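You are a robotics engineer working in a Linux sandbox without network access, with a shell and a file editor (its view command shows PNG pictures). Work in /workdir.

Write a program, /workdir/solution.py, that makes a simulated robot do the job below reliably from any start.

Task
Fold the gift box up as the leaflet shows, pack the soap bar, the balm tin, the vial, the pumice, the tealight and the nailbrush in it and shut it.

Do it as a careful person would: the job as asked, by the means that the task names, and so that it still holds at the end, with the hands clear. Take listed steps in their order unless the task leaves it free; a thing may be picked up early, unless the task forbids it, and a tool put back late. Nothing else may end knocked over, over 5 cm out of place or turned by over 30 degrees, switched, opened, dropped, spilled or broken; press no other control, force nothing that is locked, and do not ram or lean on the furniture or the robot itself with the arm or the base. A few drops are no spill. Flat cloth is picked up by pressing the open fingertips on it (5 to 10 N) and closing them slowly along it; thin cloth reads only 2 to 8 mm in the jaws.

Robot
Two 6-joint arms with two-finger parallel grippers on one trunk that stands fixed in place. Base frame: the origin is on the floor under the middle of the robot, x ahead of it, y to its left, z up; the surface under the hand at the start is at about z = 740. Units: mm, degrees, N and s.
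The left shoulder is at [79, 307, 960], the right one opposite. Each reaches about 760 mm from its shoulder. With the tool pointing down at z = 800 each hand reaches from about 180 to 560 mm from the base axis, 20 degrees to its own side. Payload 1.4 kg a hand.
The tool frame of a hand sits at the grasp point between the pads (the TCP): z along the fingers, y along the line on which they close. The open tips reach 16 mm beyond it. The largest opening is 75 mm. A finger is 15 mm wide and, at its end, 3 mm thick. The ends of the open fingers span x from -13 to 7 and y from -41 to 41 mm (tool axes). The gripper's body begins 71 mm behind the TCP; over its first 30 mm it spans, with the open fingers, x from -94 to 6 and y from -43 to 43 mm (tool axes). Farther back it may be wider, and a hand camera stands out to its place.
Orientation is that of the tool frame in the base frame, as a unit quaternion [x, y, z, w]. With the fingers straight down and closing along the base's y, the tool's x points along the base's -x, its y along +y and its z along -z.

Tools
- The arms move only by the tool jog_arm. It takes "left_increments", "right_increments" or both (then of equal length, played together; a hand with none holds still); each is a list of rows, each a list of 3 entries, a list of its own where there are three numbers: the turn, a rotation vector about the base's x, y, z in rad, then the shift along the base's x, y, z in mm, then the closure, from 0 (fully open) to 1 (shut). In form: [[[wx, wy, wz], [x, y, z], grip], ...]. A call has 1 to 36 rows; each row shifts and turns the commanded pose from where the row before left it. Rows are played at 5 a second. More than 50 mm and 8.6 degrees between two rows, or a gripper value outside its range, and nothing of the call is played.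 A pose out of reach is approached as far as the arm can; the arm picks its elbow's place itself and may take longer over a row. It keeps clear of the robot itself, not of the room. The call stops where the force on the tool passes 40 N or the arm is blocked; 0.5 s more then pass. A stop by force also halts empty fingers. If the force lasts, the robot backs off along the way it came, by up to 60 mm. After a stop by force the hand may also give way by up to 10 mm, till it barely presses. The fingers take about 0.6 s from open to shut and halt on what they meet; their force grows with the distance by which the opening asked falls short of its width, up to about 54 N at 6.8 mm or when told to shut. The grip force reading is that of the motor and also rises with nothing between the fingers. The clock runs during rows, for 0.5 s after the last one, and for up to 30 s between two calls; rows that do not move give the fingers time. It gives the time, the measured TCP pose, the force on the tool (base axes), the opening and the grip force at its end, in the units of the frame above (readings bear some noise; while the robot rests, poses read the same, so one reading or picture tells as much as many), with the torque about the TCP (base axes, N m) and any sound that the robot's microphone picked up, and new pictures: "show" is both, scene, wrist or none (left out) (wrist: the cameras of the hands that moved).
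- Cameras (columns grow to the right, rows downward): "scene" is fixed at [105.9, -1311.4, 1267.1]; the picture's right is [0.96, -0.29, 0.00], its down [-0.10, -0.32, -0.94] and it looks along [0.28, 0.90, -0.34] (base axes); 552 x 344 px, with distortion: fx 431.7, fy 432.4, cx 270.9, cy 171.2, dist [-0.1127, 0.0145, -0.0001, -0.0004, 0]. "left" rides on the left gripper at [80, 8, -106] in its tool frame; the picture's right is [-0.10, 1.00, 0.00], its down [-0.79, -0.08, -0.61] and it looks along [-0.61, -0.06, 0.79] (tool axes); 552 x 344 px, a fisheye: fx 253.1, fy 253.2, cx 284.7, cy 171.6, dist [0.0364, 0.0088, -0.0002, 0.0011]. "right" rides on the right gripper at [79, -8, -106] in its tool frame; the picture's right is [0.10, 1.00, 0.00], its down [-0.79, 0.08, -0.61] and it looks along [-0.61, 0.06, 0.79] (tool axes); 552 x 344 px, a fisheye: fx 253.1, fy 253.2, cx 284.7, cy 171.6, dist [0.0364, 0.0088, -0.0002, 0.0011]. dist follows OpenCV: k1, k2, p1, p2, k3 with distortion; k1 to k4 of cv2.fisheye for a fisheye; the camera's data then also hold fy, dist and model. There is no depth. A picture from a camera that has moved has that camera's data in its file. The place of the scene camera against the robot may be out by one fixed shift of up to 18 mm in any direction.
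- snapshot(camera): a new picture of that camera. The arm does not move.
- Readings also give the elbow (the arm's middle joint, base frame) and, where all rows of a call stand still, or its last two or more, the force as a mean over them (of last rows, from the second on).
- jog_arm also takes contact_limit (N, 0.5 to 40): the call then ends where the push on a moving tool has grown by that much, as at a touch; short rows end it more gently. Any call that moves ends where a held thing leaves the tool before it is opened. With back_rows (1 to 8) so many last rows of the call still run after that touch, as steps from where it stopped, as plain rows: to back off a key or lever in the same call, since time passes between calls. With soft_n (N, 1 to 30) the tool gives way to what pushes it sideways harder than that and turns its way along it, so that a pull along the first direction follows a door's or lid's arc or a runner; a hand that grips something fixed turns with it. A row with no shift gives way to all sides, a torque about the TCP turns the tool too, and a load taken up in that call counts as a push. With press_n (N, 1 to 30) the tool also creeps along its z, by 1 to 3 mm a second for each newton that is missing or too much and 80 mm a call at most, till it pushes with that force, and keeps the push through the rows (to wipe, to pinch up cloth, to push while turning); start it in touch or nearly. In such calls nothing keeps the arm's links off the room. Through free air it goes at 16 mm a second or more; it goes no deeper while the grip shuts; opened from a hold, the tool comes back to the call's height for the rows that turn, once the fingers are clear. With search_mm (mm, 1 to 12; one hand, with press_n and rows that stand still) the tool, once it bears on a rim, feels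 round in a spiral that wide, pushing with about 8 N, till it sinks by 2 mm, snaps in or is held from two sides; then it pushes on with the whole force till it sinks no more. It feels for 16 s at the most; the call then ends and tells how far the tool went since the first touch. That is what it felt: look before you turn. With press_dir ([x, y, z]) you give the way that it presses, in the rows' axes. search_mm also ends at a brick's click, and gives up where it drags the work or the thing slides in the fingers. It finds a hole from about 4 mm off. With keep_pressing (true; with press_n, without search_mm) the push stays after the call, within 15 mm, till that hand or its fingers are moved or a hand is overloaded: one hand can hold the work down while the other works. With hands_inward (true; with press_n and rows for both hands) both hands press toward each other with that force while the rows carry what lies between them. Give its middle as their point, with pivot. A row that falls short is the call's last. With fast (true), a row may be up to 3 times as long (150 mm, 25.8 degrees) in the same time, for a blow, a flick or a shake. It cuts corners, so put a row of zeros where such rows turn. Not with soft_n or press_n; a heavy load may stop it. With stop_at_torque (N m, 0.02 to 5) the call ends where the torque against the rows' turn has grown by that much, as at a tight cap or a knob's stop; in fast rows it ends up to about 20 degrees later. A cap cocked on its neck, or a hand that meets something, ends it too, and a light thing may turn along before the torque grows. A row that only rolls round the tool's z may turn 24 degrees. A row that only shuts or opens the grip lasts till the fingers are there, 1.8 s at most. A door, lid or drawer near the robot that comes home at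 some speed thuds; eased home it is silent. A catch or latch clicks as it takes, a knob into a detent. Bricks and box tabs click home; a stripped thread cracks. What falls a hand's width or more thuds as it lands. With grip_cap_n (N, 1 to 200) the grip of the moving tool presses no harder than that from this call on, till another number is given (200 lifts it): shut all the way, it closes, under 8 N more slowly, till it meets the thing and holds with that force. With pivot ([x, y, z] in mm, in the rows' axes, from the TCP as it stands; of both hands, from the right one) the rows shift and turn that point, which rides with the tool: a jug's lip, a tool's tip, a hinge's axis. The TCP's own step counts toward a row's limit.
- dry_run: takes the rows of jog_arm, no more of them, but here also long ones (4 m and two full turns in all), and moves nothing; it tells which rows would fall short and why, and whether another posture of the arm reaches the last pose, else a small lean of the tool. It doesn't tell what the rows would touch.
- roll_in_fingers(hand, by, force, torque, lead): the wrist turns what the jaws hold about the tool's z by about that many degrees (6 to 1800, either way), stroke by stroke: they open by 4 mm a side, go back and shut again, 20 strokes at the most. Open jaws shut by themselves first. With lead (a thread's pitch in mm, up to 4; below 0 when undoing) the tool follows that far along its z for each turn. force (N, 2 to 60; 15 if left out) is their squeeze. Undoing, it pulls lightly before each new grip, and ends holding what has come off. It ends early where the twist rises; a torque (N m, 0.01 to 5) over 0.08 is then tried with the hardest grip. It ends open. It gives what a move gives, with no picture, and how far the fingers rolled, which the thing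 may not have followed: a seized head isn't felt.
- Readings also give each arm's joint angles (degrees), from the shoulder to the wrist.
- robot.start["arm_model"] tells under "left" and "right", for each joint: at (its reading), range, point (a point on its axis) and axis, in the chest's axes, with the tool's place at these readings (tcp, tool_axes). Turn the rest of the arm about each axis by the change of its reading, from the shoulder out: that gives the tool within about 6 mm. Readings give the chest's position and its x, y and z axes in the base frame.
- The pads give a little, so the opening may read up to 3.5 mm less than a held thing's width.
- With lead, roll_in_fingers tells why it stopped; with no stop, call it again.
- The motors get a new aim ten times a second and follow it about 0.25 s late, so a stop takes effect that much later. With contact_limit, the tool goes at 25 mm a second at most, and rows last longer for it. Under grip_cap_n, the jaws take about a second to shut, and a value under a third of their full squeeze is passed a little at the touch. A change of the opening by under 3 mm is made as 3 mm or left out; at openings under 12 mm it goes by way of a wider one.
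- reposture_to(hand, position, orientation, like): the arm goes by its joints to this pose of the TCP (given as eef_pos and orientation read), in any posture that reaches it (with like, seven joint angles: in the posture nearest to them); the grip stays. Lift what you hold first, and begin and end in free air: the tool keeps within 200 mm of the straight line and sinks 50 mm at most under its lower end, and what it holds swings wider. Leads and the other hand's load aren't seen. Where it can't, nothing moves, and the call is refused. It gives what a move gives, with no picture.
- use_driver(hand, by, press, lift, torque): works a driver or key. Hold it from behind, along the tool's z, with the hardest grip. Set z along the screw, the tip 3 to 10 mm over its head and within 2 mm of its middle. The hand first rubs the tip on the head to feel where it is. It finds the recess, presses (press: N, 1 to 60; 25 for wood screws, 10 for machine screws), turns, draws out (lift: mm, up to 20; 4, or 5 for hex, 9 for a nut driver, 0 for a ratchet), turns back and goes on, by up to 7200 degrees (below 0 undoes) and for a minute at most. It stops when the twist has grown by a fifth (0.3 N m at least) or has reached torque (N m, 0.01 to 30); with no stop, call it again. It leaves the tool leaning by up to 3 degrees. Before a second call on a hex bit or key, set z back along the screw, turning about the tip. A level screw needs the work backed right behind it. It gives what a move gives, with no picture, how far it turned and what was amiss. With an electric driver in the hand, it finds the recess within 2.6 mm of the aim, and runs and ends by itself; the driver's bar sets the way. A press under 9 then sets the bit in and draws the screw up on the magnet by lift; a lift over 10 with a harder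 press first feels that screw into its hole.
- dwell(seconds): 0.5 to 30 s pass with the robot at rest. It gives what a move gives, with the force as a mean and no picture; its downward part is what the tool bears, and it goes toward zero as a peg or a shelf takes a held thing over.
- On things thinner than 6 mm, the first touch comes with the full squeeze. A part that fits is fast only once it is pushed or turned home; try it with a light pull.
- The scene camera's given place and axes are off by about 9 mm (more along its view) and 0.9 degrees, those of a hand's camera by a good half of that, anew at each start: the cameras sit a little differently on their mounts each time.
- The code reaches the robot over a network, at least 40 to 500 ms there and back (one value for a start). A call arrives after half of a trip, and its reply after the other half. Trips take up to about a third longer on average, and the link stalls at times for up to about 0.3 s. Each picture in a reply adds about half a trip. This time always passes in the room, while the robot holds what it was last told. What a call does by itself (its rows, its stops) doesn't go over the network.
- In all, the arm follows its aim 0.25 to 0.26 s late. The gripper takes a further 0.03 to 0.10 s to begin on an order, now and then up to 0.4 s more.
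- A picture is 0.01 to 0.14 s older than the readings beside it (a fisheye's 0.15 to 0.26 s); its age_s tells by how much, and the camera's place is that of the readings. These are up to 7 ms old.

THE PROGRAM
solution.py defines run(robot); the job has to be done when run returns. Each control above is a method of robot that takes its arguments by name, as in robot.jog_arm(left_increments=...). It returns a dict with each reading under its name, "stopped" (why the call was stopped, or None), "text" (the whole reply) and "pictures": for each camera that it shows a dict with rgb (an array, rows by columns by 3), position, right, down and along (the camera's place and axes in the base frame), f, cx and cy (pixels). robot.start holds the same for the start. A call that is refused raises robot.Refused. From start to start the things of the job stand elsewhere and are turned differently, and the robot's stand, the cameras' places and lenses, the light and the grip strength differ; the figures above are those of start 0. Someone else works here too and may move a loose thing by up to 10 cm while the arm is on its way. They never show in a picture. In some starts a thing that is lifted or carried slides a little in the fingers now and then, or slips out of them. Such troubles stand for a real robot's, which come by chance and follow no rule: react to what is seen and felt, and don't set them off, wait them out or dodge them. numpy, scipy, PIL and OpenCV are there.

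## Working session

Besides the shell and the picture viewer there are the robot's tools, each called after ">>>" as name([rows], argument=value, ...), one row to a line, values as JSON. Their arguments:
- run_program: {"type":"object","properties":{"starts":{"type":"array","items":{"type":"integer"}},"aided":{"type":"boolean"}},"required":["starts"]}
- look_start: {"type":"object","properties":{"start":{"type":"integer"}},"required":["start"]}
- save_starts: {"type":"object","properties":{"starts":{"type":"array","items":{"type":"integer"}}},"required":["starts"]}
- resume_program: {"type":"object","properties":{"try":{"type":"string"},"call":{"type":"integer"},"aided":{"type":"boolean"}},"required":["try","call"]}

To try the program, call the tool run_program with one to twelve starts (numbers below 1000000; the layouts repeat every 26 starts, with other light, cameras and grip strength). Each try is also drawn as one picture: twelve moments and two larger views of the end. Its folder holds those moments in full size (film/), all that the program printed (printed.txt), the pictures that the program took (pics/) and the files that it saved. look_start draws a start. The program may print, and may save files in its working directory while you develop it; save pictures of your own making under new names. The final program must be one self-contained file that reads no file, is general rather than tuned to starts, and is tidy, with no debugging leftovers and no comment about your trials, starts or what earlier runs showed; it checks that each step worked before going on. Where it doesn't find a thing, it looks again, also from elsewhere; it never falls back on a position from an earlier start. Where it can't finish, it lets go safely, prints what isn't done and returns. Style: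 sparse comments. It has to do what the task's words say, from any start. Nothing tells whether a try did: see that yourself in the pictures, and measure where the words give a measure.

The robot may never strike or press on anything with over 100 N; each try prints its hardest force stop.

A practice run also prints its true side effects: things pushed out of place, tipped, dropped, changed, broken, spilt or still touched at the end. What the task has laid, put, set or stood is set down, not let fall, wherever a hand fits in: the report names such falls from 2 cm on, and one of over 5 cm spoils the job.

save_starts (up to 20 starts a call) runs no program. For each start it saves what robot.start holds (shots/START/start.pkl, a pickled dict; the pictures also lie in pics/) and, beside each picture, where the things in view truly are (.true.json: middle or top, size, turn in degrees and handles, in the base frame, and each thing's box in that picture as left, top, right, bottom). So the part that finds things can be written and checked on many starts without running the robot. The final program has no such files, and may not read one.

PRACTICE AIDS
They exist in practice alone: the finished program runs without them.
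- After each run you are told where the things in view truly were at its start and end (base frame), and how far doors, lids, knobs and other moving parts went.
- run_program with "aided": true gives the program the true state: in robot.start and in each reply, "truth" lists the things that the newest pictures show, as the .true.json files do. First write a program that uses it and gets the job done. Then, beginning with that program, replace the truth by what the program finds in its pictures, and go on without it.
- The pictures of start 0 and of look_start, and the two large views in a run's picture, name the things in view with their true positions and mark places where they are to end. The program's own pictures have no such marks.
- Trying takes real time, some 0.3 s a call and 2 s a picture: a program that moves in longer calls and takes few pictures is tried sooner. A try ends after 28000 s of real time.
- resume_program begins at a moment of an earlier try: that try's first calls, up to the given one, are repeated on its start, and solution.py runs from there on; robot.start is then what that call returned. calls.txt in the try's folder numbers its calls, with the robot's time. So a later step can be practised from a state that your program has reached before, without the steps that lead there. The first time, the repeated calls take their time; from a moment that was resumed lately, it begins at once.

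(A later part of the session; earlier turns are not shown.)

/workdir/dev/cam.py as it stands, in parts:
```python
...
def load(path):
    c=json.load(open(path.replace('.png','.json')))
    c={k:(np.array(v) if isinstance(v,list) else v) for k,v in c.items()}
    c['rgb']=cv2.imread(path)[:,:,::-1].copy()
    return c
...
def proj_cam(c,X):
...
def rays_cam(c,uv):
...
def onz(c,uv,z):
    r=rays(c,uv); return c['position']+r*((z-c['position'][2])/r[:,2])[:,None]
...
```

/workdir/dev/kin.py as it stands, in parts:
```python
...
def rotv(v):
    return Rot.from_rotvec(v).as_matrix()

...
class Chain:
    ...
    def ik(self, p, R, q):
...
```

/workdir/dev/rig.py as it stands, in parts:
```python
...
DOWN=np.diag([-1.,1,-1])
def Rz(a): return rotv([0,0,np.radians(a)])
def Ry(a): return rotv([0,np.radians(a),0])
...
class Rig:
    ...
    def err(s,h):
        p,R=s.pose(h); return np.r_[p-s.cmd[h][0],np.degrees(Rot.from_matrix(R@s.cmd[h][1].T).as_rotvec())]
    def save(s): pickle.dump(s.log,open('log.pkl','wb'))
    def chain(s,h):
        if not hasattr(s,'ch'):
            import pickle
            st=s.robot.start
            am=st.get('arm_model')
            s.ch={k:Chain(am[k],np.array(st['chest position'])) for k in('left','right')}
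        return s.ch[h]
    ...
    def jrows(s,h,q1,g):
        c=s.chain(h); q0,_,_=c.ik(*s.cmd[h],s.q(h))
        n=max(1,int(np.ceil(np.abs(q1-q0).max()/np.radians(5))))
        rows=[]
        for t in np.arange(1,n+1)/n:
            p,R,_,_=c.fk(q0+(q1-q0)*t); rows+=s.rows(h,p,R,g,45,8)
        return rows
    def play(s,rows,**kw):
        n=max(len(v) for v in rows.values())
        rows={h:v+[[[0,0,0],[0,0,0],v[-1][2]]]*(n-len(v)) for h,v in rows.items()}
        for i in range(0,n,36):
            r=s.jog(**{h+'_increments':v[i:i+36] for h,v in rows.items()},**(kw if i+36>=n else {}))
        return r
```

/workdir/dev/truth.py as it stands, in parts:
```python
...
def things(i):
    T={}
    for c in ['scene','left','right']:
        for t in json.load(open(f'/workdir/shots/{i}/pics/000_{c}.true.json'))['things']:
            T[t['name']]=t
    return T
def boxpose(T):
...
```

View /workdir/tmp/m.png

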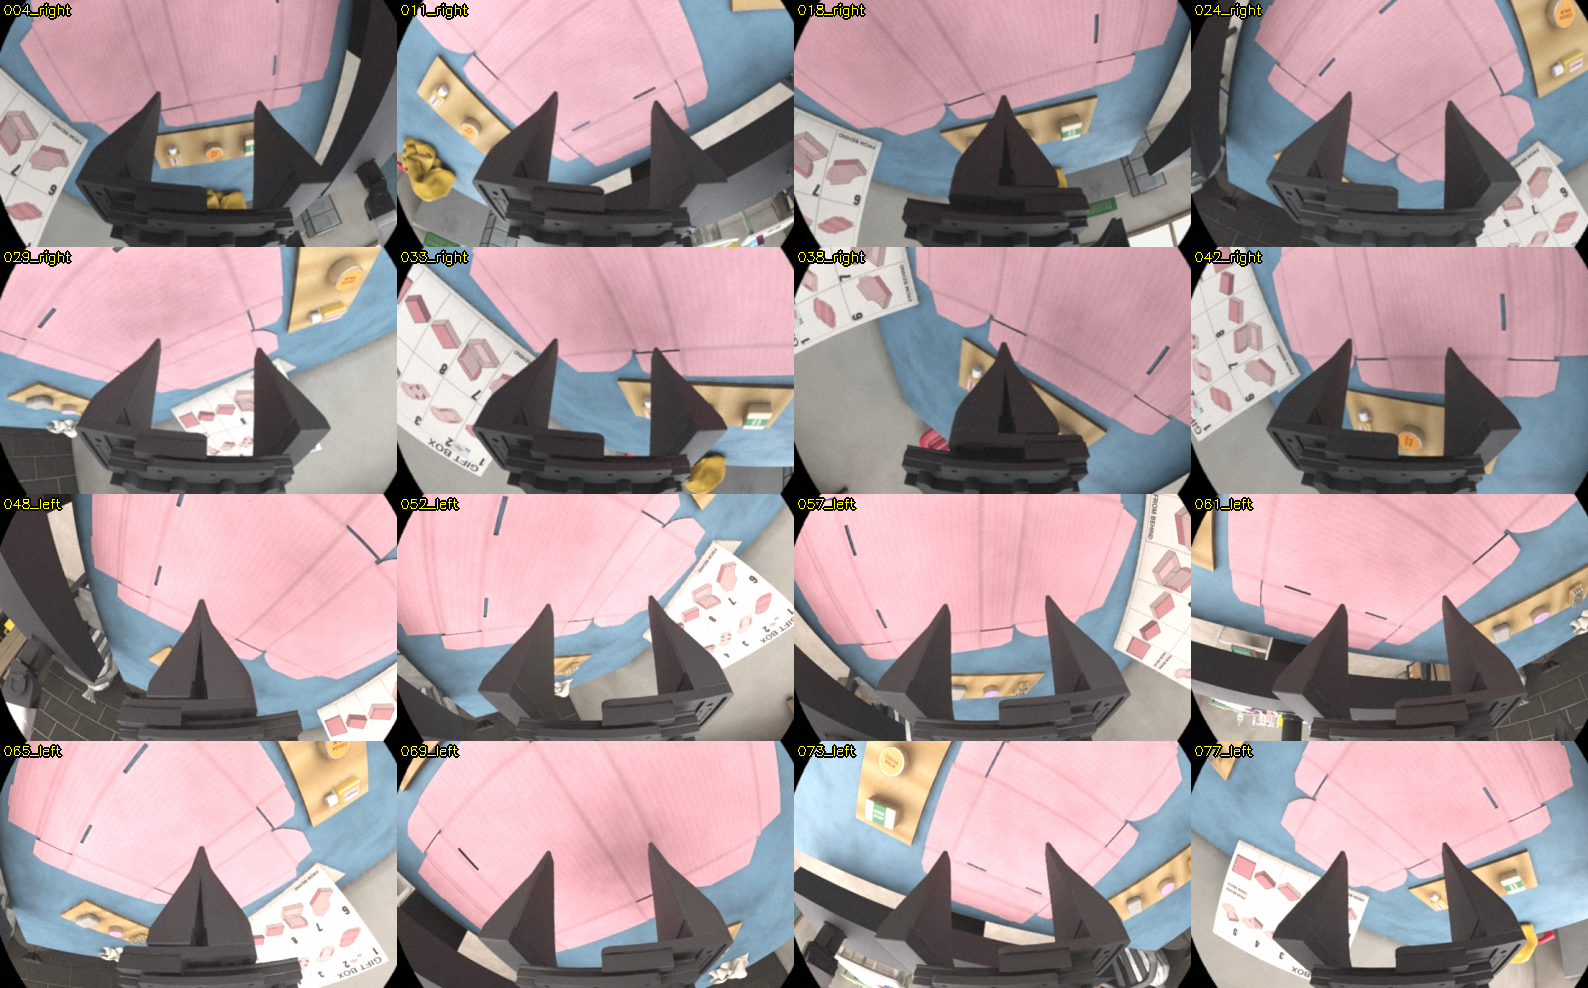

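```bash
cd /workdir; cat > dev/flatfit.py <<'E'
import numpy as np, cv2
from scipy.ndimage import map_coordinates
from kin import *; from cam import *
TOP=742.7
HALF=np.array([(-184,0),(-181,0.1),(-181,102),(-134,105),(-134,145.5),(-117.5,154.5),(-74,154.7),(-72,156.3),(72,156.3),(74,154.7),(113,154.5),(130,145.5),(130,108),
 (135,108),(143,119),(154,129),(167,137.5),(182,143.5),(251,143.5),(265,105),(273,95),(313,83),(313,0)],float)[1:]
def outline(half,step=4):
    P=[];N=[];I=[];T=[]
    for sg in(1,-1):
        h=half*[1,sg]
        for i,(a,b) in enumerate(zip(h[:-1],h[1:])):
            L=np.linalg.norm(b-a); n=int(L/step)
            if L<7: continue
            t=np.linspace(2.5/L,1-2.5/L,max(n,1)); d=(b-a)/L
            P+=list(a+t[:,None]*(b-a)); N+=[sg*np.array([-d[1],d[0]])]*len(t); I+=[(i,sg)]*len(t); T+=list(t)
    return np.array(P),np.array(N),np.array(I),np.array(T)
def feats(rgb):
    f=rgb.astype(np.float32)
    pink=(f[...,0]-f[...,1])/(f.sum(2)/3+20)
    blue=(f[...,2]-f[...,0])/(f.sum(2)/3+20)
    return f,pink,blue
def samp(img,uv): return map_coordinates(img,[uv[...,1],uv[...,0]],order=1,mode='nearest')
def edge_match(c,F,X,Xn,W):
    f,pink,blue=F
    uv=proj_cam(c,X); n=proj_cam(c,Xn[0]); t=proj_cam(c,Xn[1])-uv
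    t/=np.linalg.norm(t,axis=1)[:,None]+1e-9
    nn=np.c_[-t[:,1],t[:,0]]; nn*=np.sign(((n-uv)*nn).sum(1))[:,None]
    s=np.arange(-W-4,W+4.01,0.5)
    pts=uv[:,None]+s[None,:,None]*nn[:,None]
    r=sum(samp(f[...,0],pts+k*t[:,None]) for k in(-1,0,1))/3
    b=samp(blue,pts); pk=samp(pink,pts); v=samp(f.max(2),pts)
    k=8
    g=(r[:,k-2:-k-2]-r[:,k+2:len(s)-k+2])/(r[:,k-2:-k-2]+20)
    ok=(b[:,2*k:]>0.12)&(b[:,:-2*k]<0.03)&(pk[:,:-2*k]>0.01)&(v[:,:-2*k]>110)&(v[:,2*k:]>70)
    g0=r[:,k-2:-k-2]-r[:,k+2:len(s)-k+2]
    sc=np.where(ok,g0,0)
    j=sc.argmax(1); i=np.arange(len(j)); jj=np.clip(j,1,sc.shape[1]-2)
    a_,b_,c_=g0[i,jj-1],g0[i,jj],g0[i,jj+1]
    off=np.clip(0.5*(a_-c_)/(a_-2*b_+c_-1e-6),-1,1)
    d=s[k:-k][jj]+0.5*off
    m=uv+d[:,None]*nn
    good=(sc[i,j]>12)&(j==jj)&(m[:,0]>4)&(m[:,0]<547)&(m[:,1]>4)&(m[:,1]<339)&(X[:,2]>20)
    return m,nn,good
def fit_flat(c,Rb,tb,half=HALF,sched=(40,25,15,8,4,3,3),prior=True):
    """Rb,tb: box->camera"""
    F=feats(c['rgb']); P,N,I,T=outline(half)
    P3=np.c_[P,np.zeros(len(P))]; N3=np.c_[N,np.zeros(len(P))]; T3=np.c_[-N[:,1],N[:,0],np.zeros(len(P))]
    x=np.zeros(6)
    def tr(x,Q): return (Q@Rb.T+tb)@rotv(x[:3]).T+x[3:]
    for W in sched:
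        m,nn,good=edge_match(c,F,tr(x,P3),(tr(x,P3+N3),tr(x,P3+T3)),W)
        res=lambda x:((proj_cam(c,tr(x,P3[good]))-m[good])*nn[good]).sum(1)
        for _ in range(4):
            r=res(x); e=np.array([1e-4]*3+[0.02]*3)
            J=np.array([(res(x+np.eye(6)[k]*e[k])-r)/e[k] for k in range(6)]).T
            w=1/(1+(r/(W/6))**2)/(W/3)**2
            L=np.diag(1/np.array([0.06]*3+[12]*3)**2)*8
            x=x-np.linalg.solve(J.T@(w[:,None]*J)+L,J.T@(w*r)+L@x)
    r=res(x)
    return rotv(x[:3])@Rb,rotv(x[:3])@tb+x[3:],dict(m=m[good],n=nn[good],I=I[good],T=T[good],r=r,x=x)
def draw(c,Rb,tb,half=HALF,S=2):
    im=cv2.resize(c['rgb'][:,:,::-1],None,fx=S,fy=S,interpolation=cv2.INTER_CUBIC)
    P=outline(half,2)[0]; X=np.c_[P,np.zeros(len(P))]@Rb.T+tb
    for u,v in proj_cam(c,X)[X[:,2]>0]: cv2.circle(im,(int((u+.5)*S),int((v+.5)*S)),1,(0,160,0),-1)
    return im
E
cat > dev/t2.py <<'E'
import sys; sys.path.insert(0,'/workdir/dev')
from flatfit import *; from truth import *; from rig import Rz
import pickle
log=pickle.load(open('runs/006_start1/log.pkl','rb'))
ctr,a=boxpose(things(1)); B=Rz(np.degrees(a)); b=np.r_[ctr,TOP]
out=[];ims=[]
for kw,r in log:
    for h,c in r.get('pictures',{}).items():
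        Rb=Rc(c).T@B; tb=Rc(c).T@(b-c['position'])
        R1,t1,inf=fit_flat(c,Rb,tb)
        Rt=B@R1.T; pt=b-Rt@t1
        print(h,len(inf['r']),'rms %.2f'%np.median(abs(inf['r'])),np.degrees(Rot.from_matrix(Rt@Rc(c).T).as_rotvec()),pt-c['position'])
        out.append(dict(h=h,R=R1,t=t1,inf=inf,c=c,r={k:v for k,v in r.items() if k!='pictures'}))
        ims.append(draw(c,R1,t1,S=1))
pickle.dump(out,open('tmp/fits1.pkl','wb'))
ims=ims[2::6][:9]
cv2.imwrite('tmp/m.png',np.vstack([np.hstack(ims[i:i+3]) for i in(0,3,6)]))
E
time python3 dev/t2.py
```

```text
right 179 rms 0.25 [ 3.7 -2.1 -1.4] [-2.3  8.4  2.7]
right 173 rms 0.13 [ 2.6 -3.5 -2.7] [ 0.6  1.2 -0.5]
right 194 rms 0.35 [ 1.2 -2.4 -1.8] [ 1.9  9.4 -4. ]
right 155 rms 0.13 [ 0.9 -3.6 -3.1] [ 3.7 -0.3 -3.3]
right 218 rms 0.30 [ 2.7 -3.  -3. ] [ 0.4 -2.8  7.5]
right 191 rms 0.21 [ 1.5 -3.5 -2.5] [-12.4   9.2   4.2]
right 163 rms 0.11 [ 2.1 -3.8 -2.9] [4.3 0.6 2. ]
right 148 rms 0.36 [ 1.4 -4.  -2.6] [-11.4  10.5   0.4]
right 184 rms 0.17 [ 1.3 -2.6 -2.3] [-4.  10.7 -0.5]
right 149 rms 0.22 [ 2.7 -2.  -2.8] [-16.5   8.8  -4.7]
right 213 rms 0.34 [ 2.2 -3.2 -2.7] [-1.3 -1.8  1. ]
right 229 rms 0.25 [ 2.6 -3.2 -3.1] [ 0.1 -0.8  0.3]
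right 173 rms 0.19 [ 1.1 -2.3 -1.9] [-2.6  6.   5.2]
right 221 rms 0.30 [ 1.7 -2.6 -3. ] [-1.9 -6.7  4.2]
right 180 rms 0.10 [ 3.7 -2.6 -2.4] [2.4 5.6 4.9]
right 151 rms 0.40 [ 4.  -1.5 -1.7] [-8.   5.9 -8.6]
right 176 rms 0.24 [ 0.9 -2.4 -2.2] [-11.2   9.2   9.3]
right 134 rms 0.28 [ 3.1 -2.3 -1.4] [ 0.7  5.6 -1.1]
right 144 rms 0.37 [ 3.  -0.8 -0.7] [-5.9  6.2  6.2]
right 175 rms 0.13 [ 2.1 -2.8 -2.2] [2.4 0.8 3.3]
right 134 rms 0.21 [ 2.5 -1.8 -1.8] [-5.5 13.4 -0.6]
right 223 rms 0.21 [ 2.  -3.  -2.2] [-1.6 10.5 -4.1]
right 183 rms 0.21 [ 0.8 -3.2 -2.7] [-11.1  10.2   4.4]
right 129 rms 0.28 [ 3.6 -1.4 -1.8] [ 2.2  4.1 -5.2]
right 199 rms 0.24 [ 2.7 -1.7 -2.1] [-9.9 11.9  4.5]
right 203 rms 0.22 [ 0.4 -3.  -2.3] [-0.4  8.1 -4.4]
left 179 rms 0.16 [ 0.4 -0.3 -1.8] [ 5.7 -0.7 -8.5]
left 215 rms 0.09 [ 1.6  0.4 -2.1] [ 9.8  5.5 -8.1]
left 175 rms 0.19 [ 1.2 -0.1 -1.4] [ 5.9 -1.2 -8.3]
left 217 rms 0.23 [ 2.6 -0.1 -2. ] [ 8.8 -1.1 -2.4]
left 264 rms 0.23 [ 0.2 -0.7 -1.8] [-2.  -3.2 -4.6]
left 222 rms 0.24 [ 0.2  0.2 -1.7] [ 2.9  3.3 -8.6]
left 180 rms 0.29 [ 1.2 -0.1 -1.4] [ 5.4 -0.6 -6. ]
left 128 rms 0.18 [ 1.   0.6 -2. ] [  5.1  -3.1 -10.6]
left 198 rms 0.11 [ 1.4  0.4 -2.3] [ 5.2  3.8 -7.1]
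left 200 rms 0.21 [ 0.2 -0.2 -1.8] [ 2.3 -5.1 -7.9]
left 176 rms 0.17 [ 1.8  0.6 -1.7] [ 9.7 -2.6 -9.2]
left 206 rms 0.21 [-0.3 -1.1 -0.9] [-1.6 -3.4 -3.9]
left 226 rms 0.14 [ 1.8  0.4 -2.2] [ 9.2  2.  -3.9]
left 224 rms 0.26 [ 0.5 -0.4 -2. ] [ 4.1 -6.8 -5.7]
left 190 rms 0.18 [ 2.1 -0.4 -2. ] [ 5.9  3.3 -6.4]
left 204 rms 0.26 [ 0.5  0.3 -1.6] [ 4.8  0.5 -9.9]
left 180 rms 0.19 [ 1.2  0.5 -2. ] [ 8.  -1.4 -6. ]
left 162 rms 0.14 [ 0.6 -0.  -2.1] [ 3.9  2.  -9. ]
left 205 rms 0.21 [ 0.4  0.6 -1.8] [  2.6  -5.9 -10.1]
left 207 rms 0.24 [ 0.3  0.2 -1.7] [ 4.4  0.2 -8.8]
left 166 rms 0.21 [ 1.2 -0.5 -1.3] [ 4.8 -1.8 -9.1]
left 236 rms 0.18 [ 1.1  0.8 -2.2] [ 0.4  7.7 -9. ]
left 189 rms 0.27 [ 0.9  0.8 -1.8] [  8.8  -3.7 -10.2]
left 209 rms 0.15 [ 0.3  0.2 -2. ] [ 0.5  1.7 -6.6]
left 216 rms 0.23 [ 2.4 -0.3 -1.8] [ 8.3 -0.3 -5.7]
left 190 rms 0.10 [ 2.3  1.  -1.6] [10.   8.7 -5.2]
real	0m7.651s
user	0m7.425s
sys	0m0.348s
```

View /workdir/tmp/m.png

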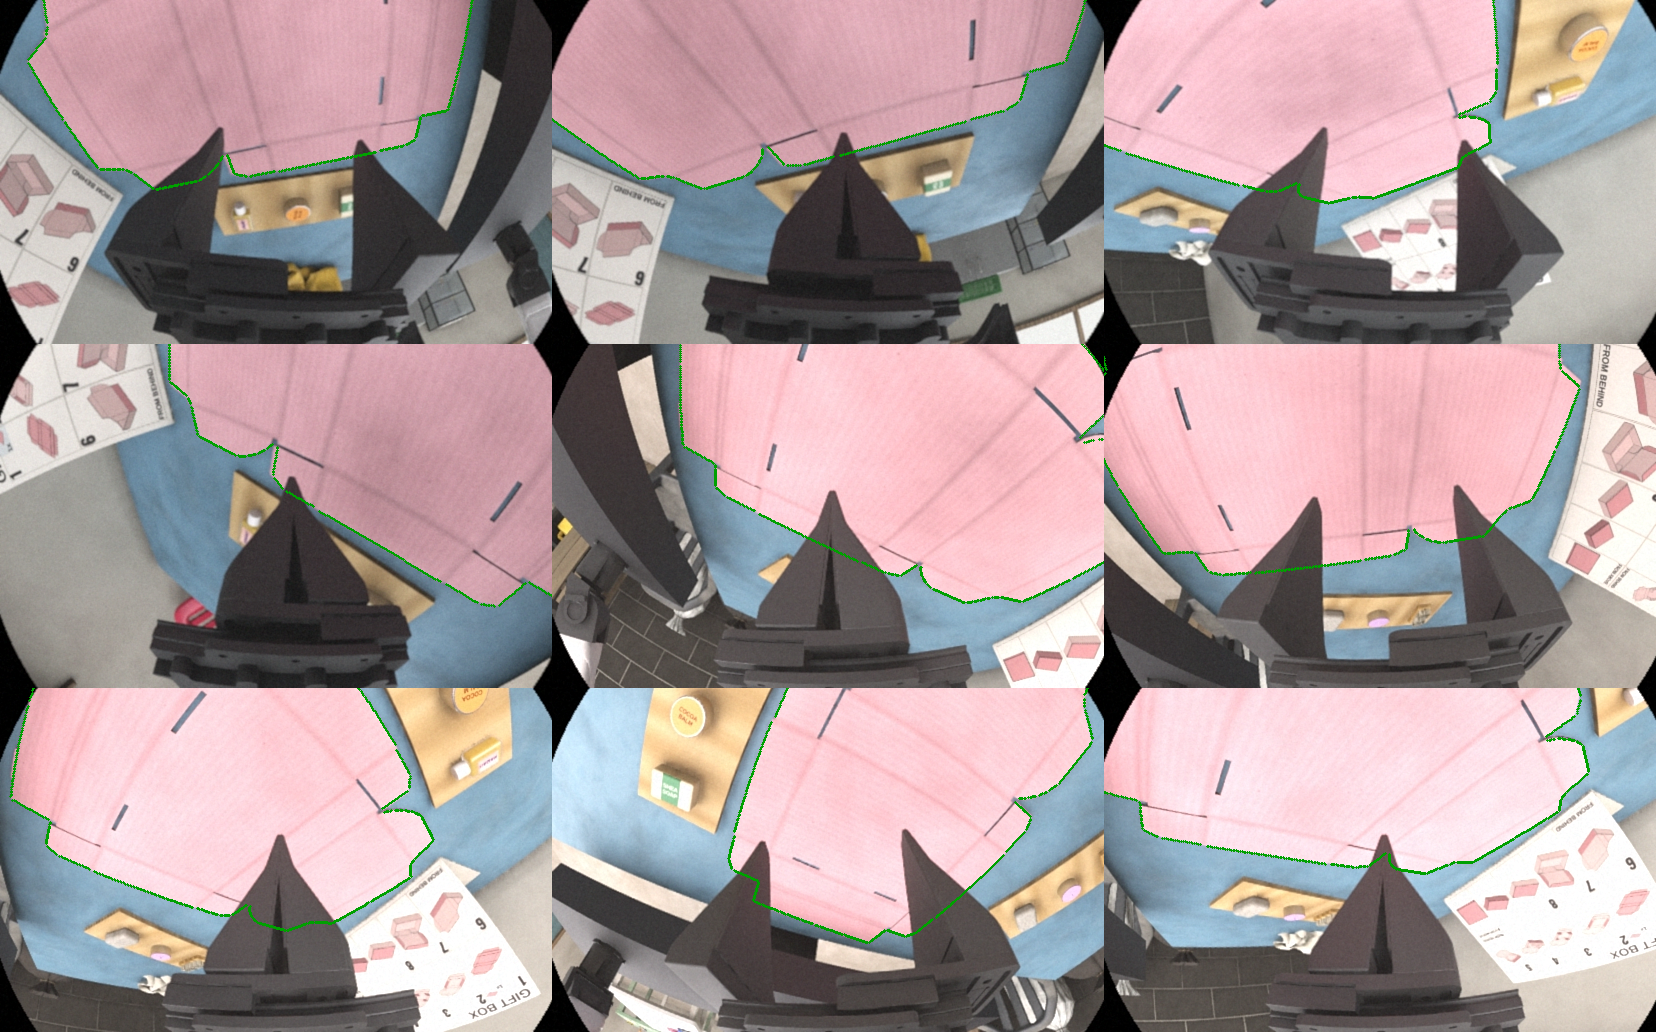

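```bash
cd /workdir; cat > dev/t3.py <<'E'
import sys; sys.path.insert(0,'/workdir/dev')
from flatfit import *
import pickle
from scipy.optimize import least_squares
np.set_printoptions(precision=1,suppress=True,linewidth=170)
out=pickle.load(open('tmp/fits1.pkl','rb'))
half=HALF.copy()
for it in range(3):
    A=[];bb=[]
    for o in out:
        R,t,inf=fit_flat(o['c'],o['R'],o['t'],half,sched=(4,3,3)); o['R'],o['t'],o['inf']=R,t,inf
        ry=rays_cam(o['c'],inf['m'])@R; org=-R.T@t
        k=-org[2]/ry[:,2]; Q=org+ry*k[:,None]
        for q,(i,sg),tt,dist,rz in zip(Q,inf['I'],inf['T'],k,ry[:,2]):
            a,b=half[i],half[i+1]; d=(b-a)/np.linalg.norm(b-a); n=np.array([-d[1],d[0]])
            e=(q[:2]*[1,sg]-a)@n
            if abs(e)>4: continue
            w=200/dist*abs(rz)/np.sqrt(1+(e/1)**2)
            row=np.zeros(half.size); row[2*i:2*i+2]=(1-tt)*n; row[2*i+2:2*i+4]=tt*n
            A.append(row*w); bb.append(e*w)
    A=np.array(A);bb=np.array(bb)
    half=half+np.linalg.solve(A.T@A+np.eye(half.size)*0.5,A.T@bb).reshape(-1,2)
print(half.round(1).tolist(), np.median([np.median(abs(o['inf']['r'])) for o in out]))
pickle.dump(out,open('tmp/fits1.pkl','wb'))
s=1/3
us=np.arange(-200,330,s); vs=np.arange(170,-170,-s); V,U=np.meshgrid(vs,us,indexing='ij')
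acc=np.zeros(U.shape+(3,));W=np.zeros(U.shape)
for o in out:
    X=np.c_[U.ravel(),V.ravel(),np.zeros(U.size)]@o['R'].T+o['t']
    uv=proj_cam(o['c'],X).reshape(*U.shape,2).astype(np.float32)
    im=cv2.remap(o['c']['rgb'],uv[...,0],uv[...,1],cv2.INTER_CUBIC).astype(float)
    ok=cv2.erode((o['c']['rgb'].max(2)>100).astype(np.uint8)|(np.arange(344)[:,None]<120).astype(np.uint8),np.ones((7,7)))
    ok=cv2.remap(ok,uv[...,0],uv[...,1],cv2.INTER_NEAREST)
    d=np.linalg.norm(X,axis=1).reshape(U.shape); hz=abs((o['R'].T@o['t'])[2])
    w=ok*(hz/d)**3*(200/d)**4
    acc+=im*w[...,None];W+=w
im=(acc/(W[...,None]+1e-9)).clip(0,255).astype(np.uint8)[:,:,::-1].copy()
for u in range(-180,330,20):
    x=int((u+200)/s); cv2.line(im,(x,0),(x,8),(0,0,0)); cv2.putText(im,str(u),(x-12,22),0,0.4,(0,0,0))
for v in range(-160,170,20):
    y=int((170-v)/s); cv2.line(im,(0,y),(8,y),(0,0,0)); cv2.putText(im,str(v),(10,y+4),0,0.4,(0,0,0))
for u,v in half: cv2.circle(im,(int((u+200)/s),int((170-v)/s)),2,(0,128,0),-1)
cv2.imwrite('tmp/m.png',im)
g=(acc/(W[...,None]+1e-9))[...,1]
from scipy.signal import find_peaks
from scipy.ndimage import gaussian_filter1d as gf
def pk(p,x):
    q=gf(p,12)-gf(p,1.5); return x[find_peaks(q,height=1.5)[0]]
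print('u creases',pk(g[abs(vs)<35].mean(0),us)); print('u ear',pk(g[abs(abs(vs)-125)<10].mean(0),us))
print('v',pk(g[:,abs(us)<50].mean(1),vs),'lid',pk(g[:,abs(us-200)<40].mean(1),vs),'slit',pk(g[:,abs(us-100)<15].mean(1),vs),pk(g[:,abs(us+100)<15].mean(1),vs),'slot',pk(g[abs(abs(vs)-58)<10].mean(0),us))
E
time python3 dev/t3.py
```

```text
[[-180.8, 0.1], [-181.1, 101.7], [-134.0, 104.4], [-133.9, 144.7], [-113.9, 154.9], [-74.0, 154.7], [-72.0, 156.7], [72.0, 156.4], [74.0, 154.4], [112.0, 154.5], [132.1, 144.3], [131.8, 108.0], [135.2, 107.9], [141.5, 119.3], [153.3, 129.2], [166.9, 137.4], [180.3, 143.7], [249.4, 143.5], [264.2, 105.3], [274.5, 96.8], [312.7, 85.4], [312.5, 0.0]] 0.11107773522690965
u creases [-182.3 -172.3 -156.  -149.7 -133.3 -126.  -119.  -103.7  -96.   -77.   -62.3  -54.7  -47.   -31.3  -15.7   -0.3    7.7   23.    38.3   61.7   78.    94.7  102.3  110.3
  127.   141.3  149.   157.   164.7  172.3  180.   187.7  195.3  203.3  210.7  218.3  226.3  233.7  271.3  296.   314.3]
u ear [-135.3  -94.3  -91.   -73.    74.3   91.3  133.7  195.7  260.3  281.3  313. ]
v [ 157.7  107.3 -106.3 -158.3] lid [ 163.   145.   102.   -85.3 -101.7 -145. ] slit [ 167.7  155.7  136.7  108.7 -108.7 -156. ] [ 156.   119.3  109.7   74.    34.7 -109.7 -115.  -156.3 -162.3] slot [-197.3 -185.3 -173.  -153.7 -133.3 -126.   -96.   -70.   -31.   -15.7    7.7   15.3   31.    54.    78.    94.7  102.   110.3  117.   126.7  141.3  149.   157.   164.7
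  172.   180.   187.7  195.3  203.   218.7  226.3  234.   241.7  271.   314.7]
real	0m20.923s
user	0m25.000s
sys	0m2.879s
```

View /workdir/tmp/m.png

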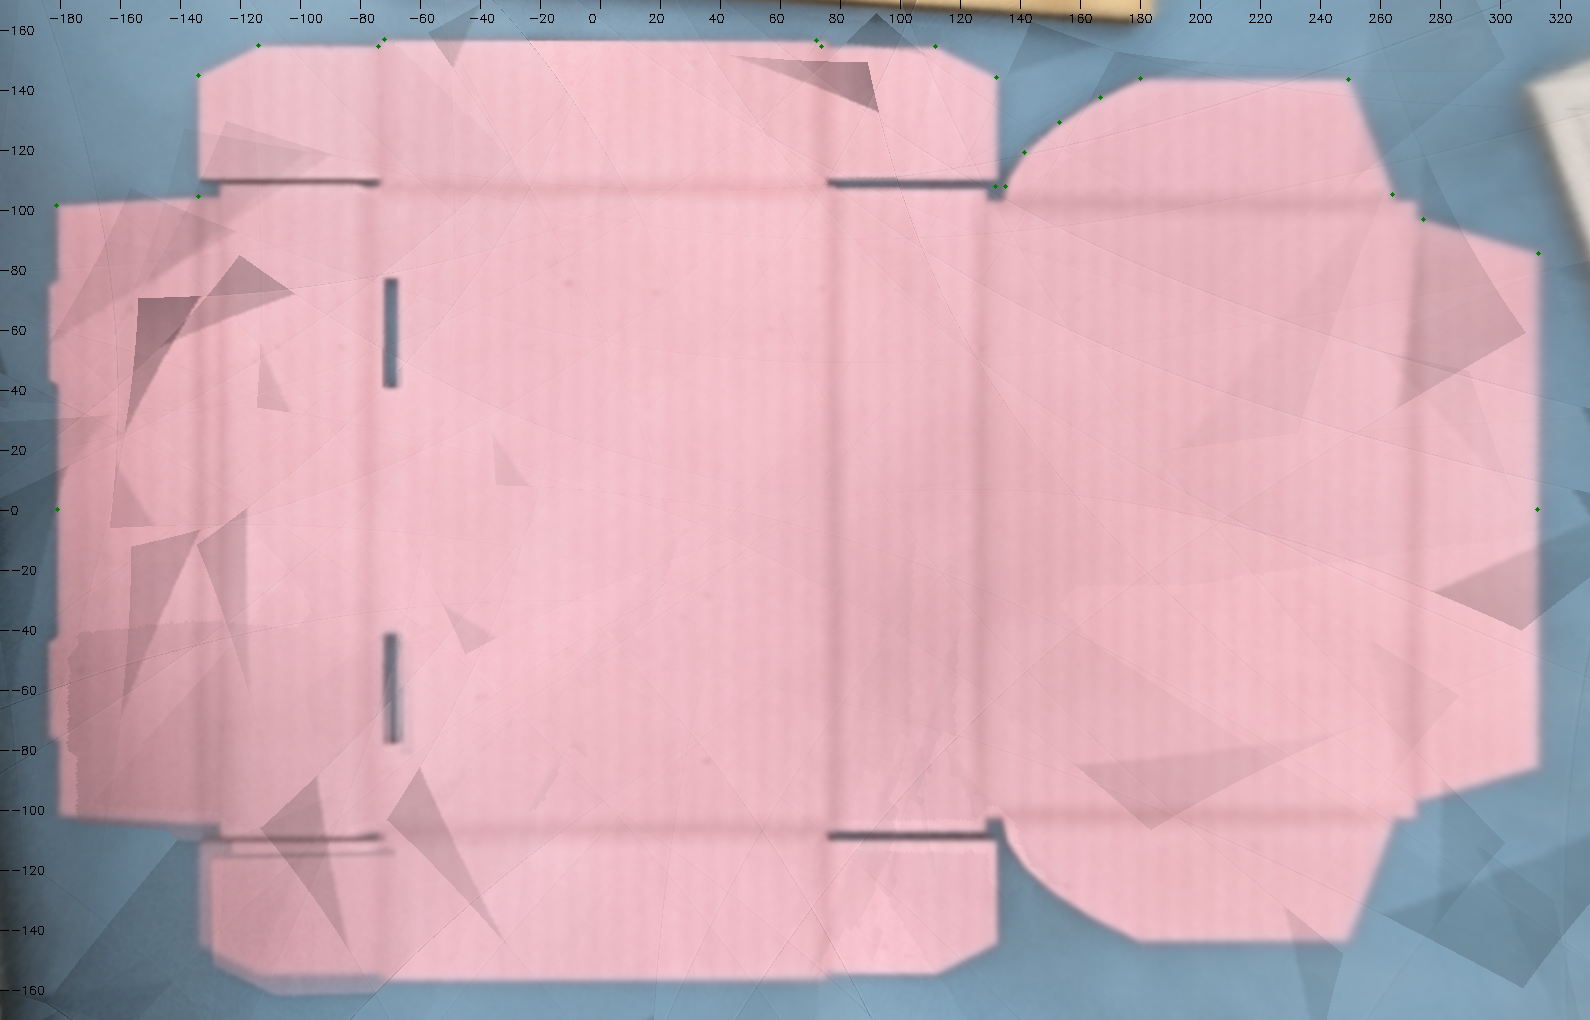

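```bash
cd /workdir; cat > dev/t4.py <<'E'
import sys; sys.path.insert(0,'/workdir/dev')
from flatfit import *; from truth import *; from rig import Rz
import pickle
from scipy.optimize import least_squares
np.set_printoptions(precision=2,suppress=True,linewidth=170)
out=pickle.load(open('tmp/fits1.pkl','rb'))
s=pickle.load(open('shots/1/start.pkl','rb'))
ctr,a=boxpose(things(1)); B=Rz(np.degrees(a)); b=np.r_[ctr,TOP]
def grav(p,R,pts,axs):
    ms=[(1,(pts[1]+pts[2])/2,1.4),(2,(pts[2]+pts[3])/2,1.0),(3,pts[4],0.45),(4,pts[5],0.4),(5,p+R@[-40,0,-85],0.7)]
    return np.array([sum(m*9.81e-3*np.cross(c-pts[j],[0,0,-1])@axs[j] for k,c,m in ms if k>=j) for j in range(6)])
for h in('right','left'):
    ch=Chain(s['arm_model'][h],np.array(s['chest position']))
    D=[]
    for o in out:
        if o['h']!=h: continue
        r=o['r']; q=np.radians(r[h+'_joint angles'])[ch.use]
        p=np.array(r[h+'_eef_pos']);R=Rot.from_quat(r[h+'_orientation']).as_matrix()
        pp,RR,pts,axs=ch.fk(q)
        Rt=B@o['R'].T; pt=b-Rt@(o['t']/1.005+[0,0,0])-B@[0.4,0,0]
        c=o['c']
        D.append((q,c['position'],Rc(c),pt,Rt,pts,axs,grav(pp,RR,pts,axs),p,R))
    print(h,'mount',np.mean([d[9].T@(d[1]-d[8]) for d in D],0),np.std([d[9].T@(d[1]-d[8]) for d in D],0))
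    def res(x,mode):
        E=[]
        for q,pc,Rcam,pt,Rt,pts,axs,tau,p,R in D:
            dq=np.radians(x[:6])
            if mode>0: dq=dq+np.radians(x[12:18])*tau
            if mode>1: dq=dq+np.radians(x[18:24])*np.tanh(tau/0.05)
            pp,RR,_,_=ch.fk(q+dq); p0,R0,_,_=ch.fk(q)
            Q=RR@R0.T
            Rp=Q@Rcam@rotv(np.radians(x[6:9])); ppc=pp+Q@(pc-p0)+Q@Rcam@x[9:12]
            if mode>2:
                Q2=rotv(np.radians(x[24:27])); Rp=Q2@Rp; ppc=Q2@(ppc-b)+b+x[27:30]
            tip=Rcam.T@(p+R@[0,0,16]-pc)
            E.append(np.r_[(pt+Rt@tip)-(ppc+Rp@tip),np.degrees(Rot.from_matrix(Rt@Rp.T).as_rotvec())*3])
        return np.array(E)
    for mode in range(4):
        f=least_squares(lambda x:np.r_[res(x,mode).ravel(),x*0.05],np.zeros(30),loss='soft_l1')
        E=res(f.x,mode); print(mode,'rms',np.sqrt((E**2).mean(0))/[1,1,1,3,3,3],'max',abs(E).max(0)/[1,1,1,3,3,3]);print('   off',f.x[:6],'cam',f.x[6:12],'\n   comp',f.x[12:18],'lash',f.x[18:24],f.x[24:])
    E=res(np.zeros(30),0); print('raw',E.mean(0),E.std(0))
E
time python3 dev/t4.py
```

```text
right mount [  79.76   -7.65 -106.6 ] [0.49 0.37 0.22]
0 rms [2.98 3.64 2.89 0.4  0.61 0.35] max [8.74 7.97 6.82 1.13 1.37 0.93]
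   off [ 1.07 -2.07  4.28 -5.76  0.39  0.27] cam [ 0.46 -2.46  2.48  4.76  9.39  3.33] 
   comp [0. 0. 0. 0. 0. 0.] lash [0. 0. 0. 0. 0. 0.] [0. 0. 0. 0. 0. 0.]
1 rms [2.12 2.98 1.55 0.76 0.52 0.33] max [6.5  6.17 3.41 2.56 1.42 0.77]
   off [ 1.12 -5.33  3.39 -5.38  0.45  2.04] cam [ 0.37 -1.44  1.13  1.13  6.99  5.72] 
   comp [ 0.    0.25  0.22 -0.11  1.12 -4.16] lash [0. 0. 0. 0. 0. 0.] [0. 0. 0. 0. 0. 0.]
2 rms [2.14 2.97 1.55 0.76 0.52 0.33] max [6.55 6.23 3.4  2.54 1.44 0.75]
   off [ 1.13 -2.67  1.69 -5.35  0.46  2.05] cam [ 0.37 -1.45  1.12  1.11  6.93  5.77] 
   comp [ 0.    0.25  0.22 -0.03  0.85 -0.02] lash [-0.   -2.67  1.7  -0.06  0.07 -0.29] [0. 0. 0. 0. 0. 0.]
3 rms [1.07 1.08 0.73 0.17 0.25 0.26] max [2.97 3.81 3.15 0.46 0.93 0.89]
   off [ 0.65  0.76 -0.38 -4.7  -0.37  3.  ] cam [ 0.37 -0.03 -0.48 -2.81  5.15  6.47] 
   comp [-0.    0.02  0.15  0.21  0.24  0.09] lash [-0.    0.76 -0.38  0.13  0.12 -0.06] [-0.1  -1.35 -0.87 -9.8  -6.73 12.56]
raw [-0.97  8.96  1.52  6.57 -9.5  -7.94] [5.13 6.92 4.58 2.93 1.68 0.98]
left mount [  79.88    8.07 -106.42] [0.87 0.64 0.42]
0 rms [1.43 1.47 1.13 0.24 0.13 0.25] max [3.26 3.99 2.56 0.47 0.34 0.55]
   off [ -0.25   0.79  -0.84   0.81  -0.1  -12.25] cam [  0.22   5.9   -7.71 -18.44  -1.33   8.3 ] 
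   comp [0. 0. 0. 0. 0. 0.] lash [0. 0. 0. 0. 0. 0.] [0. 0. 0. 0. 0. 0.]
1 rms [1.3  1.43 1.17 0.24 0.15 0.25] max [2.97 3.97 2.59 0.5  0.39 0.56]
   off [ -0.26   0.76  -0.74   0.73  -0.08 -11.1 ] cam [  0.18   5.16  -6.83 -16.11  -1.81   8.37] 
   comp [ 0.    0.   -0.04  0.38 -0.19  0.76] lash [0. 0. 0. 0. 0. 0.] [0. 0. 0. 0. 0. 0.]
2 rms [1.26 1.37 1.17 0.25 0.15 0.25] max [3.02 4.04 2.59 0.54 0.34 0.56]
   off [ -0.26   0.39  -0.32  -0.26  -0.07 -10.51] cam [  0.19   4.79  -6.36 -14.88  -1.99   8.2 ] 
   comp [ 0.    0.   -0.06  0.28 -0.44  0.28] lash [-0.    0.39 -0.32  1.06  0.06  0.02] [0. 0. 0. 0. 0. 0.]
3 rms [0.93 0.71 0.43 0.12 0.09 0.17] max [2.41 1.48 0.95 0.26 0.23 0.45]
   off [-0.71  0.27  0.17 -0.21 -0.69 -2.78] cam [ 0.06  0.41 -0.46  0.44 -3.08  7.66] 
   comp [-0.    0.03  0.01  0.29  0.52  0.18] lash [0.   0.27 0.17 0.42 0.08 0.5 ] [ 0.09 -1.   -0.7   3.76 -4.44  6.27]
raw [ 4.12 -0.01 -9.46  3.39  0.72 -6.24] [3.16 3.03 1.54 2.07 1.47 0.7 ]
real	0m34.929s
user	0m34.968s
sys	0m0.096s
```

```bash
cd /workdir; cat > dev/t5.py <<'E'
import sys; sys.path.insert(0,'/workdir/dev')
from kin import *
import pickle
np.set_printoptions(precision=2,suppress=True,linewidth=170)
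for run,st in(('005_start0',0),('006_start1',1)):
  log=pickle.load(open(f'runs/{run}/log.pkl','rb'))
  s=pickle.load(open(f'shots/{st}/start.pkl','rb'))
  for h in('right','left'):
    ch=Chain(s['arm_model'][h],np.array(s['chest position']))
    p=np.array(s[h+'_eef_pos']);R=Rot.from_quat(s[h+'_orientation']).as_matrix()
    qp=np.radians(s[h+'_joint angles'])[ch.use];E=[];Dq=[]
    for kw,r in log:
        rows=kw.get(h+'_increments')
        if not rows: continue
        for w,d,g in rows: p=p+d;R=rotv(w)@R
        q=np.radians(r[h+'_joint angles'])[ch.use]
        qc,e,m=ch.ik(p,R,q)
        if np.abs(rows[-1][1]).sum()==0: E.append(np.degrees(q-qc));Dq.append(np.degrees(qc-qp))
        qp=qc
    if not E: continue
    E=np.array(E);Dq=np.array(Dq)
    if st==0:
        for e,d in list(zip(E,Dq))[4:25]: print(d,e)
    else:
        for j in range(6): print(h,j,'pos',E[Dq[:,j]>3,j].mean().round(2),E[Dq[:,j]>3,j].std().round(2),'neg',E[Dq[:,j]<-3,j].mean().round(2),E[Dq[:,j]<-3,j].std().round(2))
print([('truth' in r, len(r.get('truth',[])),len(r.get('pictures',{}))) for kw,r in log[:12]])
E
python3 dev/t5.py
```

```text
[-0.07  0.18 -0.27  0.09 -0.01 -0.07] [-0.03 -0.28 -0.39  0.88 -0.12  0.19]
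[-0.07  0.18 -0.27  0.09 -0.01 -0.07] [-0.06 -0.36 -0.32  0.79 -0.11  0.26]
[-0.14  0.36 -0.55  0.19 -0.02 -0.14] [-0.03 -0.21 -0.17  0.59 -0.08  0.2 ]
[-0.27  0.71 -1.11  0.39 -0.05 -0.27] [ 0.05 -0.03 -0.36  0.31 -0.04  0.17]
[ 0.13 -0.36  0.56 -0.2   0.02  0.13] [-0.19  0.23 -0.72  0.4  -0.06 -0.07]
[ 0.14 -0.36  0.55 -0.19  0.02  0.14] [-0.12  0.59 -0.47  0.49 -0.08 -0.1 ]
[ 0.28 -0.71  1.09 -0.38  0.05  0.27] [-0.2   0.6  -0.36  0.47 -0.13 -0.27]
[ 0.26  0.19 -0.3   0.11  0.04  0.25] [-0.26  0.51 -0.07  0.36 -0.17 -0.33]
[ 0.26  0.2  -0.3   0.11  0.05  0.25] [-0.11  0.31  0.04  0.25 -0.22 -0.28]
[-0.51 -0.39  0.6  -0.22 -0.08 -0.51] [ 0.2   0.69 -0.56  0.47 -0.13  0.22]
[-0.   -0.17 -0.23  0.4  -0.   -0.  ] [ 0.1   0.66 -0.33  0.07 -0.13  0.23]
[-0.   -0.17 -0.24  0.4  -0.   -0.  ] [ 0.1   0.53 -0.09 -0.13 -0.13  0.23]
[-0.   -0.17 -0.24  0.41  0.    0.  ] [ 0.1   0.6   0.05  0.06 -0.13  0.13]
[ 0.    0.17  0.23 -0.4   0.    0.  ] [ 0.1   0.43 -0.19  0.47 -0.13  0.23]
[-0.    0.17  0.24 -0.4  -0.   -0.  ] [ 0.1   0.26 -0.43  0.57 -0.13  0.13]
[-0.    0.17  0.23 -0.4  -0.   -0.  ] [ 0.1   0.09 -0.16  0.37 -0.13  0.13]
[-0.    1.83  2.15 -3.98 -0.   -0.  ] [-0.1  -0.14 -0.31  0.35 -0.13  0.03]
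[-0.   -1.84 -2.13  3.98 -0.    0.  ] [-0.1   0.8   0.13 -0.03 -0.13 -0.07]
[-1.33  3.61 -5.64  2.   -0.23 -1.31] [-0.17 -0.2  -0.03 -0.13  0.1   0.04]
[ 1.33 -3.6   5.64 -2.    0.22  1.31] [-0.5   0.7  -0.47  0.57 -0.12 -0.57]
[  0.     8.19   6.25 -14.44   0.01   0.  ] [-0.3  -0.59  0.39 -0.19 -0.13 -0.47]
right 0 pos -0.16 0.14 neg 0.12 0.1
right 1 pos 0.12 0.18 neg 0.77 0.18
right 2 pos -0.57 0.3 neg -0.46 0.57
right 3 pos 0.07 0.43 neg 0.21 0.29
right 4 pos -0.25 0.09 neg 0.37 0.15
right 5 pos -0.31 0.21 neg 0.12 0.16
left 0 pos -2.0 1.96 neg -1.58 1.62
left 1 pos -0.27 7.69 neg 1.37 5.1
left 2 pos -1.08 9.47 neg -1.36 12.99
left 3 pos -2.14 10.24 neg 1.32 9.09
left 4 pos -3.58 3.46 neg 0.07 3.52
left 5 pos -2.03 7.28 neg -0.75 7.51
[(True, 16, 1), (True, 16, 1), (True, 16, 1), (True, 16, 1), (True, 16, 1), (True, 16, 0), (True, 16, 1), (True, 16, 0), (True, 16, 1), (True, 16, 0), (True, 16, 1), (True, 16, 1)]
```

```bash
cd /workdir; python3 - <<'E'
import pickle
log=pickle.load(open('runs/006_start1/log.pkl','rb'))
base=set(log[0][1].keys())
for i,(kw,r) in enumerate(log):
    for k in r:
        if k not in base and 'allow a turn' not in k and 'mean' not in k: print(i,k,str(r[k])[:200])
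for i in (3,4,5,6,30,40): print([t['name'].replace('gift box','gb') for t in log[i][1]['truth']])
E
```

```text
41 left hand out of reach, approached as far as the arm can row 11 (row 11: the arm would meet the robot's body; short by 8.0 mm and 3.0 degrees)
53 left hand out of reach, approached as far as the arm can row 33 (row 33: joint 4 at its end (1 is at the shoulder); short by 7.0 mm and 5.0 degrees)
['gb', 'soap bar', 'gb inside', 'balm tin', 'vial', 'pumice', 'tealight', 'nailbrush', 'gb back wall', 'gb right back ear', 'gb lid', 'gb right lid wing', 'gb right side', 'gb left back ear', 'gb left lid wing', 'gb lid flap']
['gb', 'soap bar', 'gb inside', 'balm tin', 'vial', 'pumice', 'tealight', 'nailbrush', 'gb back wall', 'gb left side', 'gb left back ear', 'gb front wall', 'gb right side', 'gb right back ear', 'gb lid', 'gb wall top']
['gb', 'soap bar', 'gb inside', 'balm tin', 'vial', 'pumice', 'tealight', 'nailbrush', 'gb right side', 'gb back wall', 'gb right back ear', 'gb front wall', 'gb right front ear', 'gb wall top', 'gb inner wall', 'gb left side']
['gb', 'soap bar', 'gb inside', 'balm tin', 'vial', 'pumice', 'tealight', 'nailbrush', 'gb right side', 'gb back wall', 'gb front wall', 'gb right back ear', 'gb right front ear', 'gb wall top', 'gb left side', 'gb inner wall']
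['gb', 'soap bar', 'gb inside', 'balm tin', 'vial', 'pumice', 'tealight', 'nailbrush', 'brush board', 'yellow t-shirt', 'gb right back ear', 'muslin', 'gb right side', 'gb right lid wing', 'soap board', 'gb right front ear']
['gb', 'soap bar', 'gb inside', 'balm tin', 'vial', 'pumice', 'tealight', 'nailbrush', 'gb back wall', 'gb right side', 'gb right back ear', 'gb front wall', 'gb left side', 'gb left back ear', 'gb lid', 'gb wall top']
```

```bash
cd /workdir; python3 - <<'E'
import sys; sys.path.insert(0,'/workdir/dev')
from cam import *
np.set_printoptions(precision=1,suppress=True)
c=load('shots/0/pics/000_scene.png')
for z in (830,845,860): print(z,onz(c,np.array([[386,568],[527,624],[188,660],[470,360],[280,466]])/3,z).tolist().__repr__()[:0],onz(c,np.array([[386,568],[527,624],[188,660],[470,360],[280,466]])/3,z)[:,:2].ravel())
for z in (780,790,800): print(z,onz(c,np.array([[534,696],[200,737]])/3,z)[:,:2].ravel())
E
cat > solution.py <<'E'
import sys; sys.path.insert(0,'/workdir/dev')
from rig import *
def run(robot):
    g=Rig(robot)
    cl=g.chain('left'); cr=g.chain('right')
    def mv(h,p,R,gr,**kw):
        q,e,m=g.chain(h).ik(np.array(p,float),R,np.radians([30,30,80,50,90,0])); print(h,e,m)
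        rows=g.jrows(h,q,gr)+[[[0,0,0],[0,0,0],gr]]*3
        r=g.play({h:rows},**kw); print([k for k in r if 'reach' in k],g.err(h))
    # left camera looks along -y, level
    Rl=Rz(-70)@Ry(-35)@DOWN
    mv('right',[430,-110,900],DOWN,0)
    mv('left',[400,60,830],Rl,0,show='wrist')
    mv('right',[430,-110,900],Rz(20)@DOWN,0); g.log.append(({},robot.snapshot(camera='left')))
    mv('right',[430,-110,900],Rz(20)@DOWN,1); g.log.append(({},robot.snapshot(camera='left')))
    mv('right',[430,-110,900],Rz(110)@DOWN,1); g.log.append(({},robot.snapshot(camera='left')))
    mv('right',[430,-110,900],Rz(110)@DOWN,0); g.log.append(({},robot.snapshot(camera='left')))
    mv('right',[430,-110,900],Rz(-70)@DOWN,0); g.log.append(({},robot.snapshot(camera='left')))
    g.save()
E
```

```text
830  [  51.4 -174.3  163.5 -333.4  -99.1 -327.2  168.7  657.3  -69.   181.2]
845  [  53.3 -213.4  161.6 -366.9  -92.1 -361.   166.6  589.7  -63.   130. ]
860  [  55.1 -252.4  159.6 -400.5  -85.  -394.7  164.4  522.1  -57.    78.8]
780 [ 162.3 -363.6  -94.  -361.4]
790 [ 161.2 -383.1  -89.9 -380.9]
800 [ 160.  -402.5  -85.8 -400.4]
```

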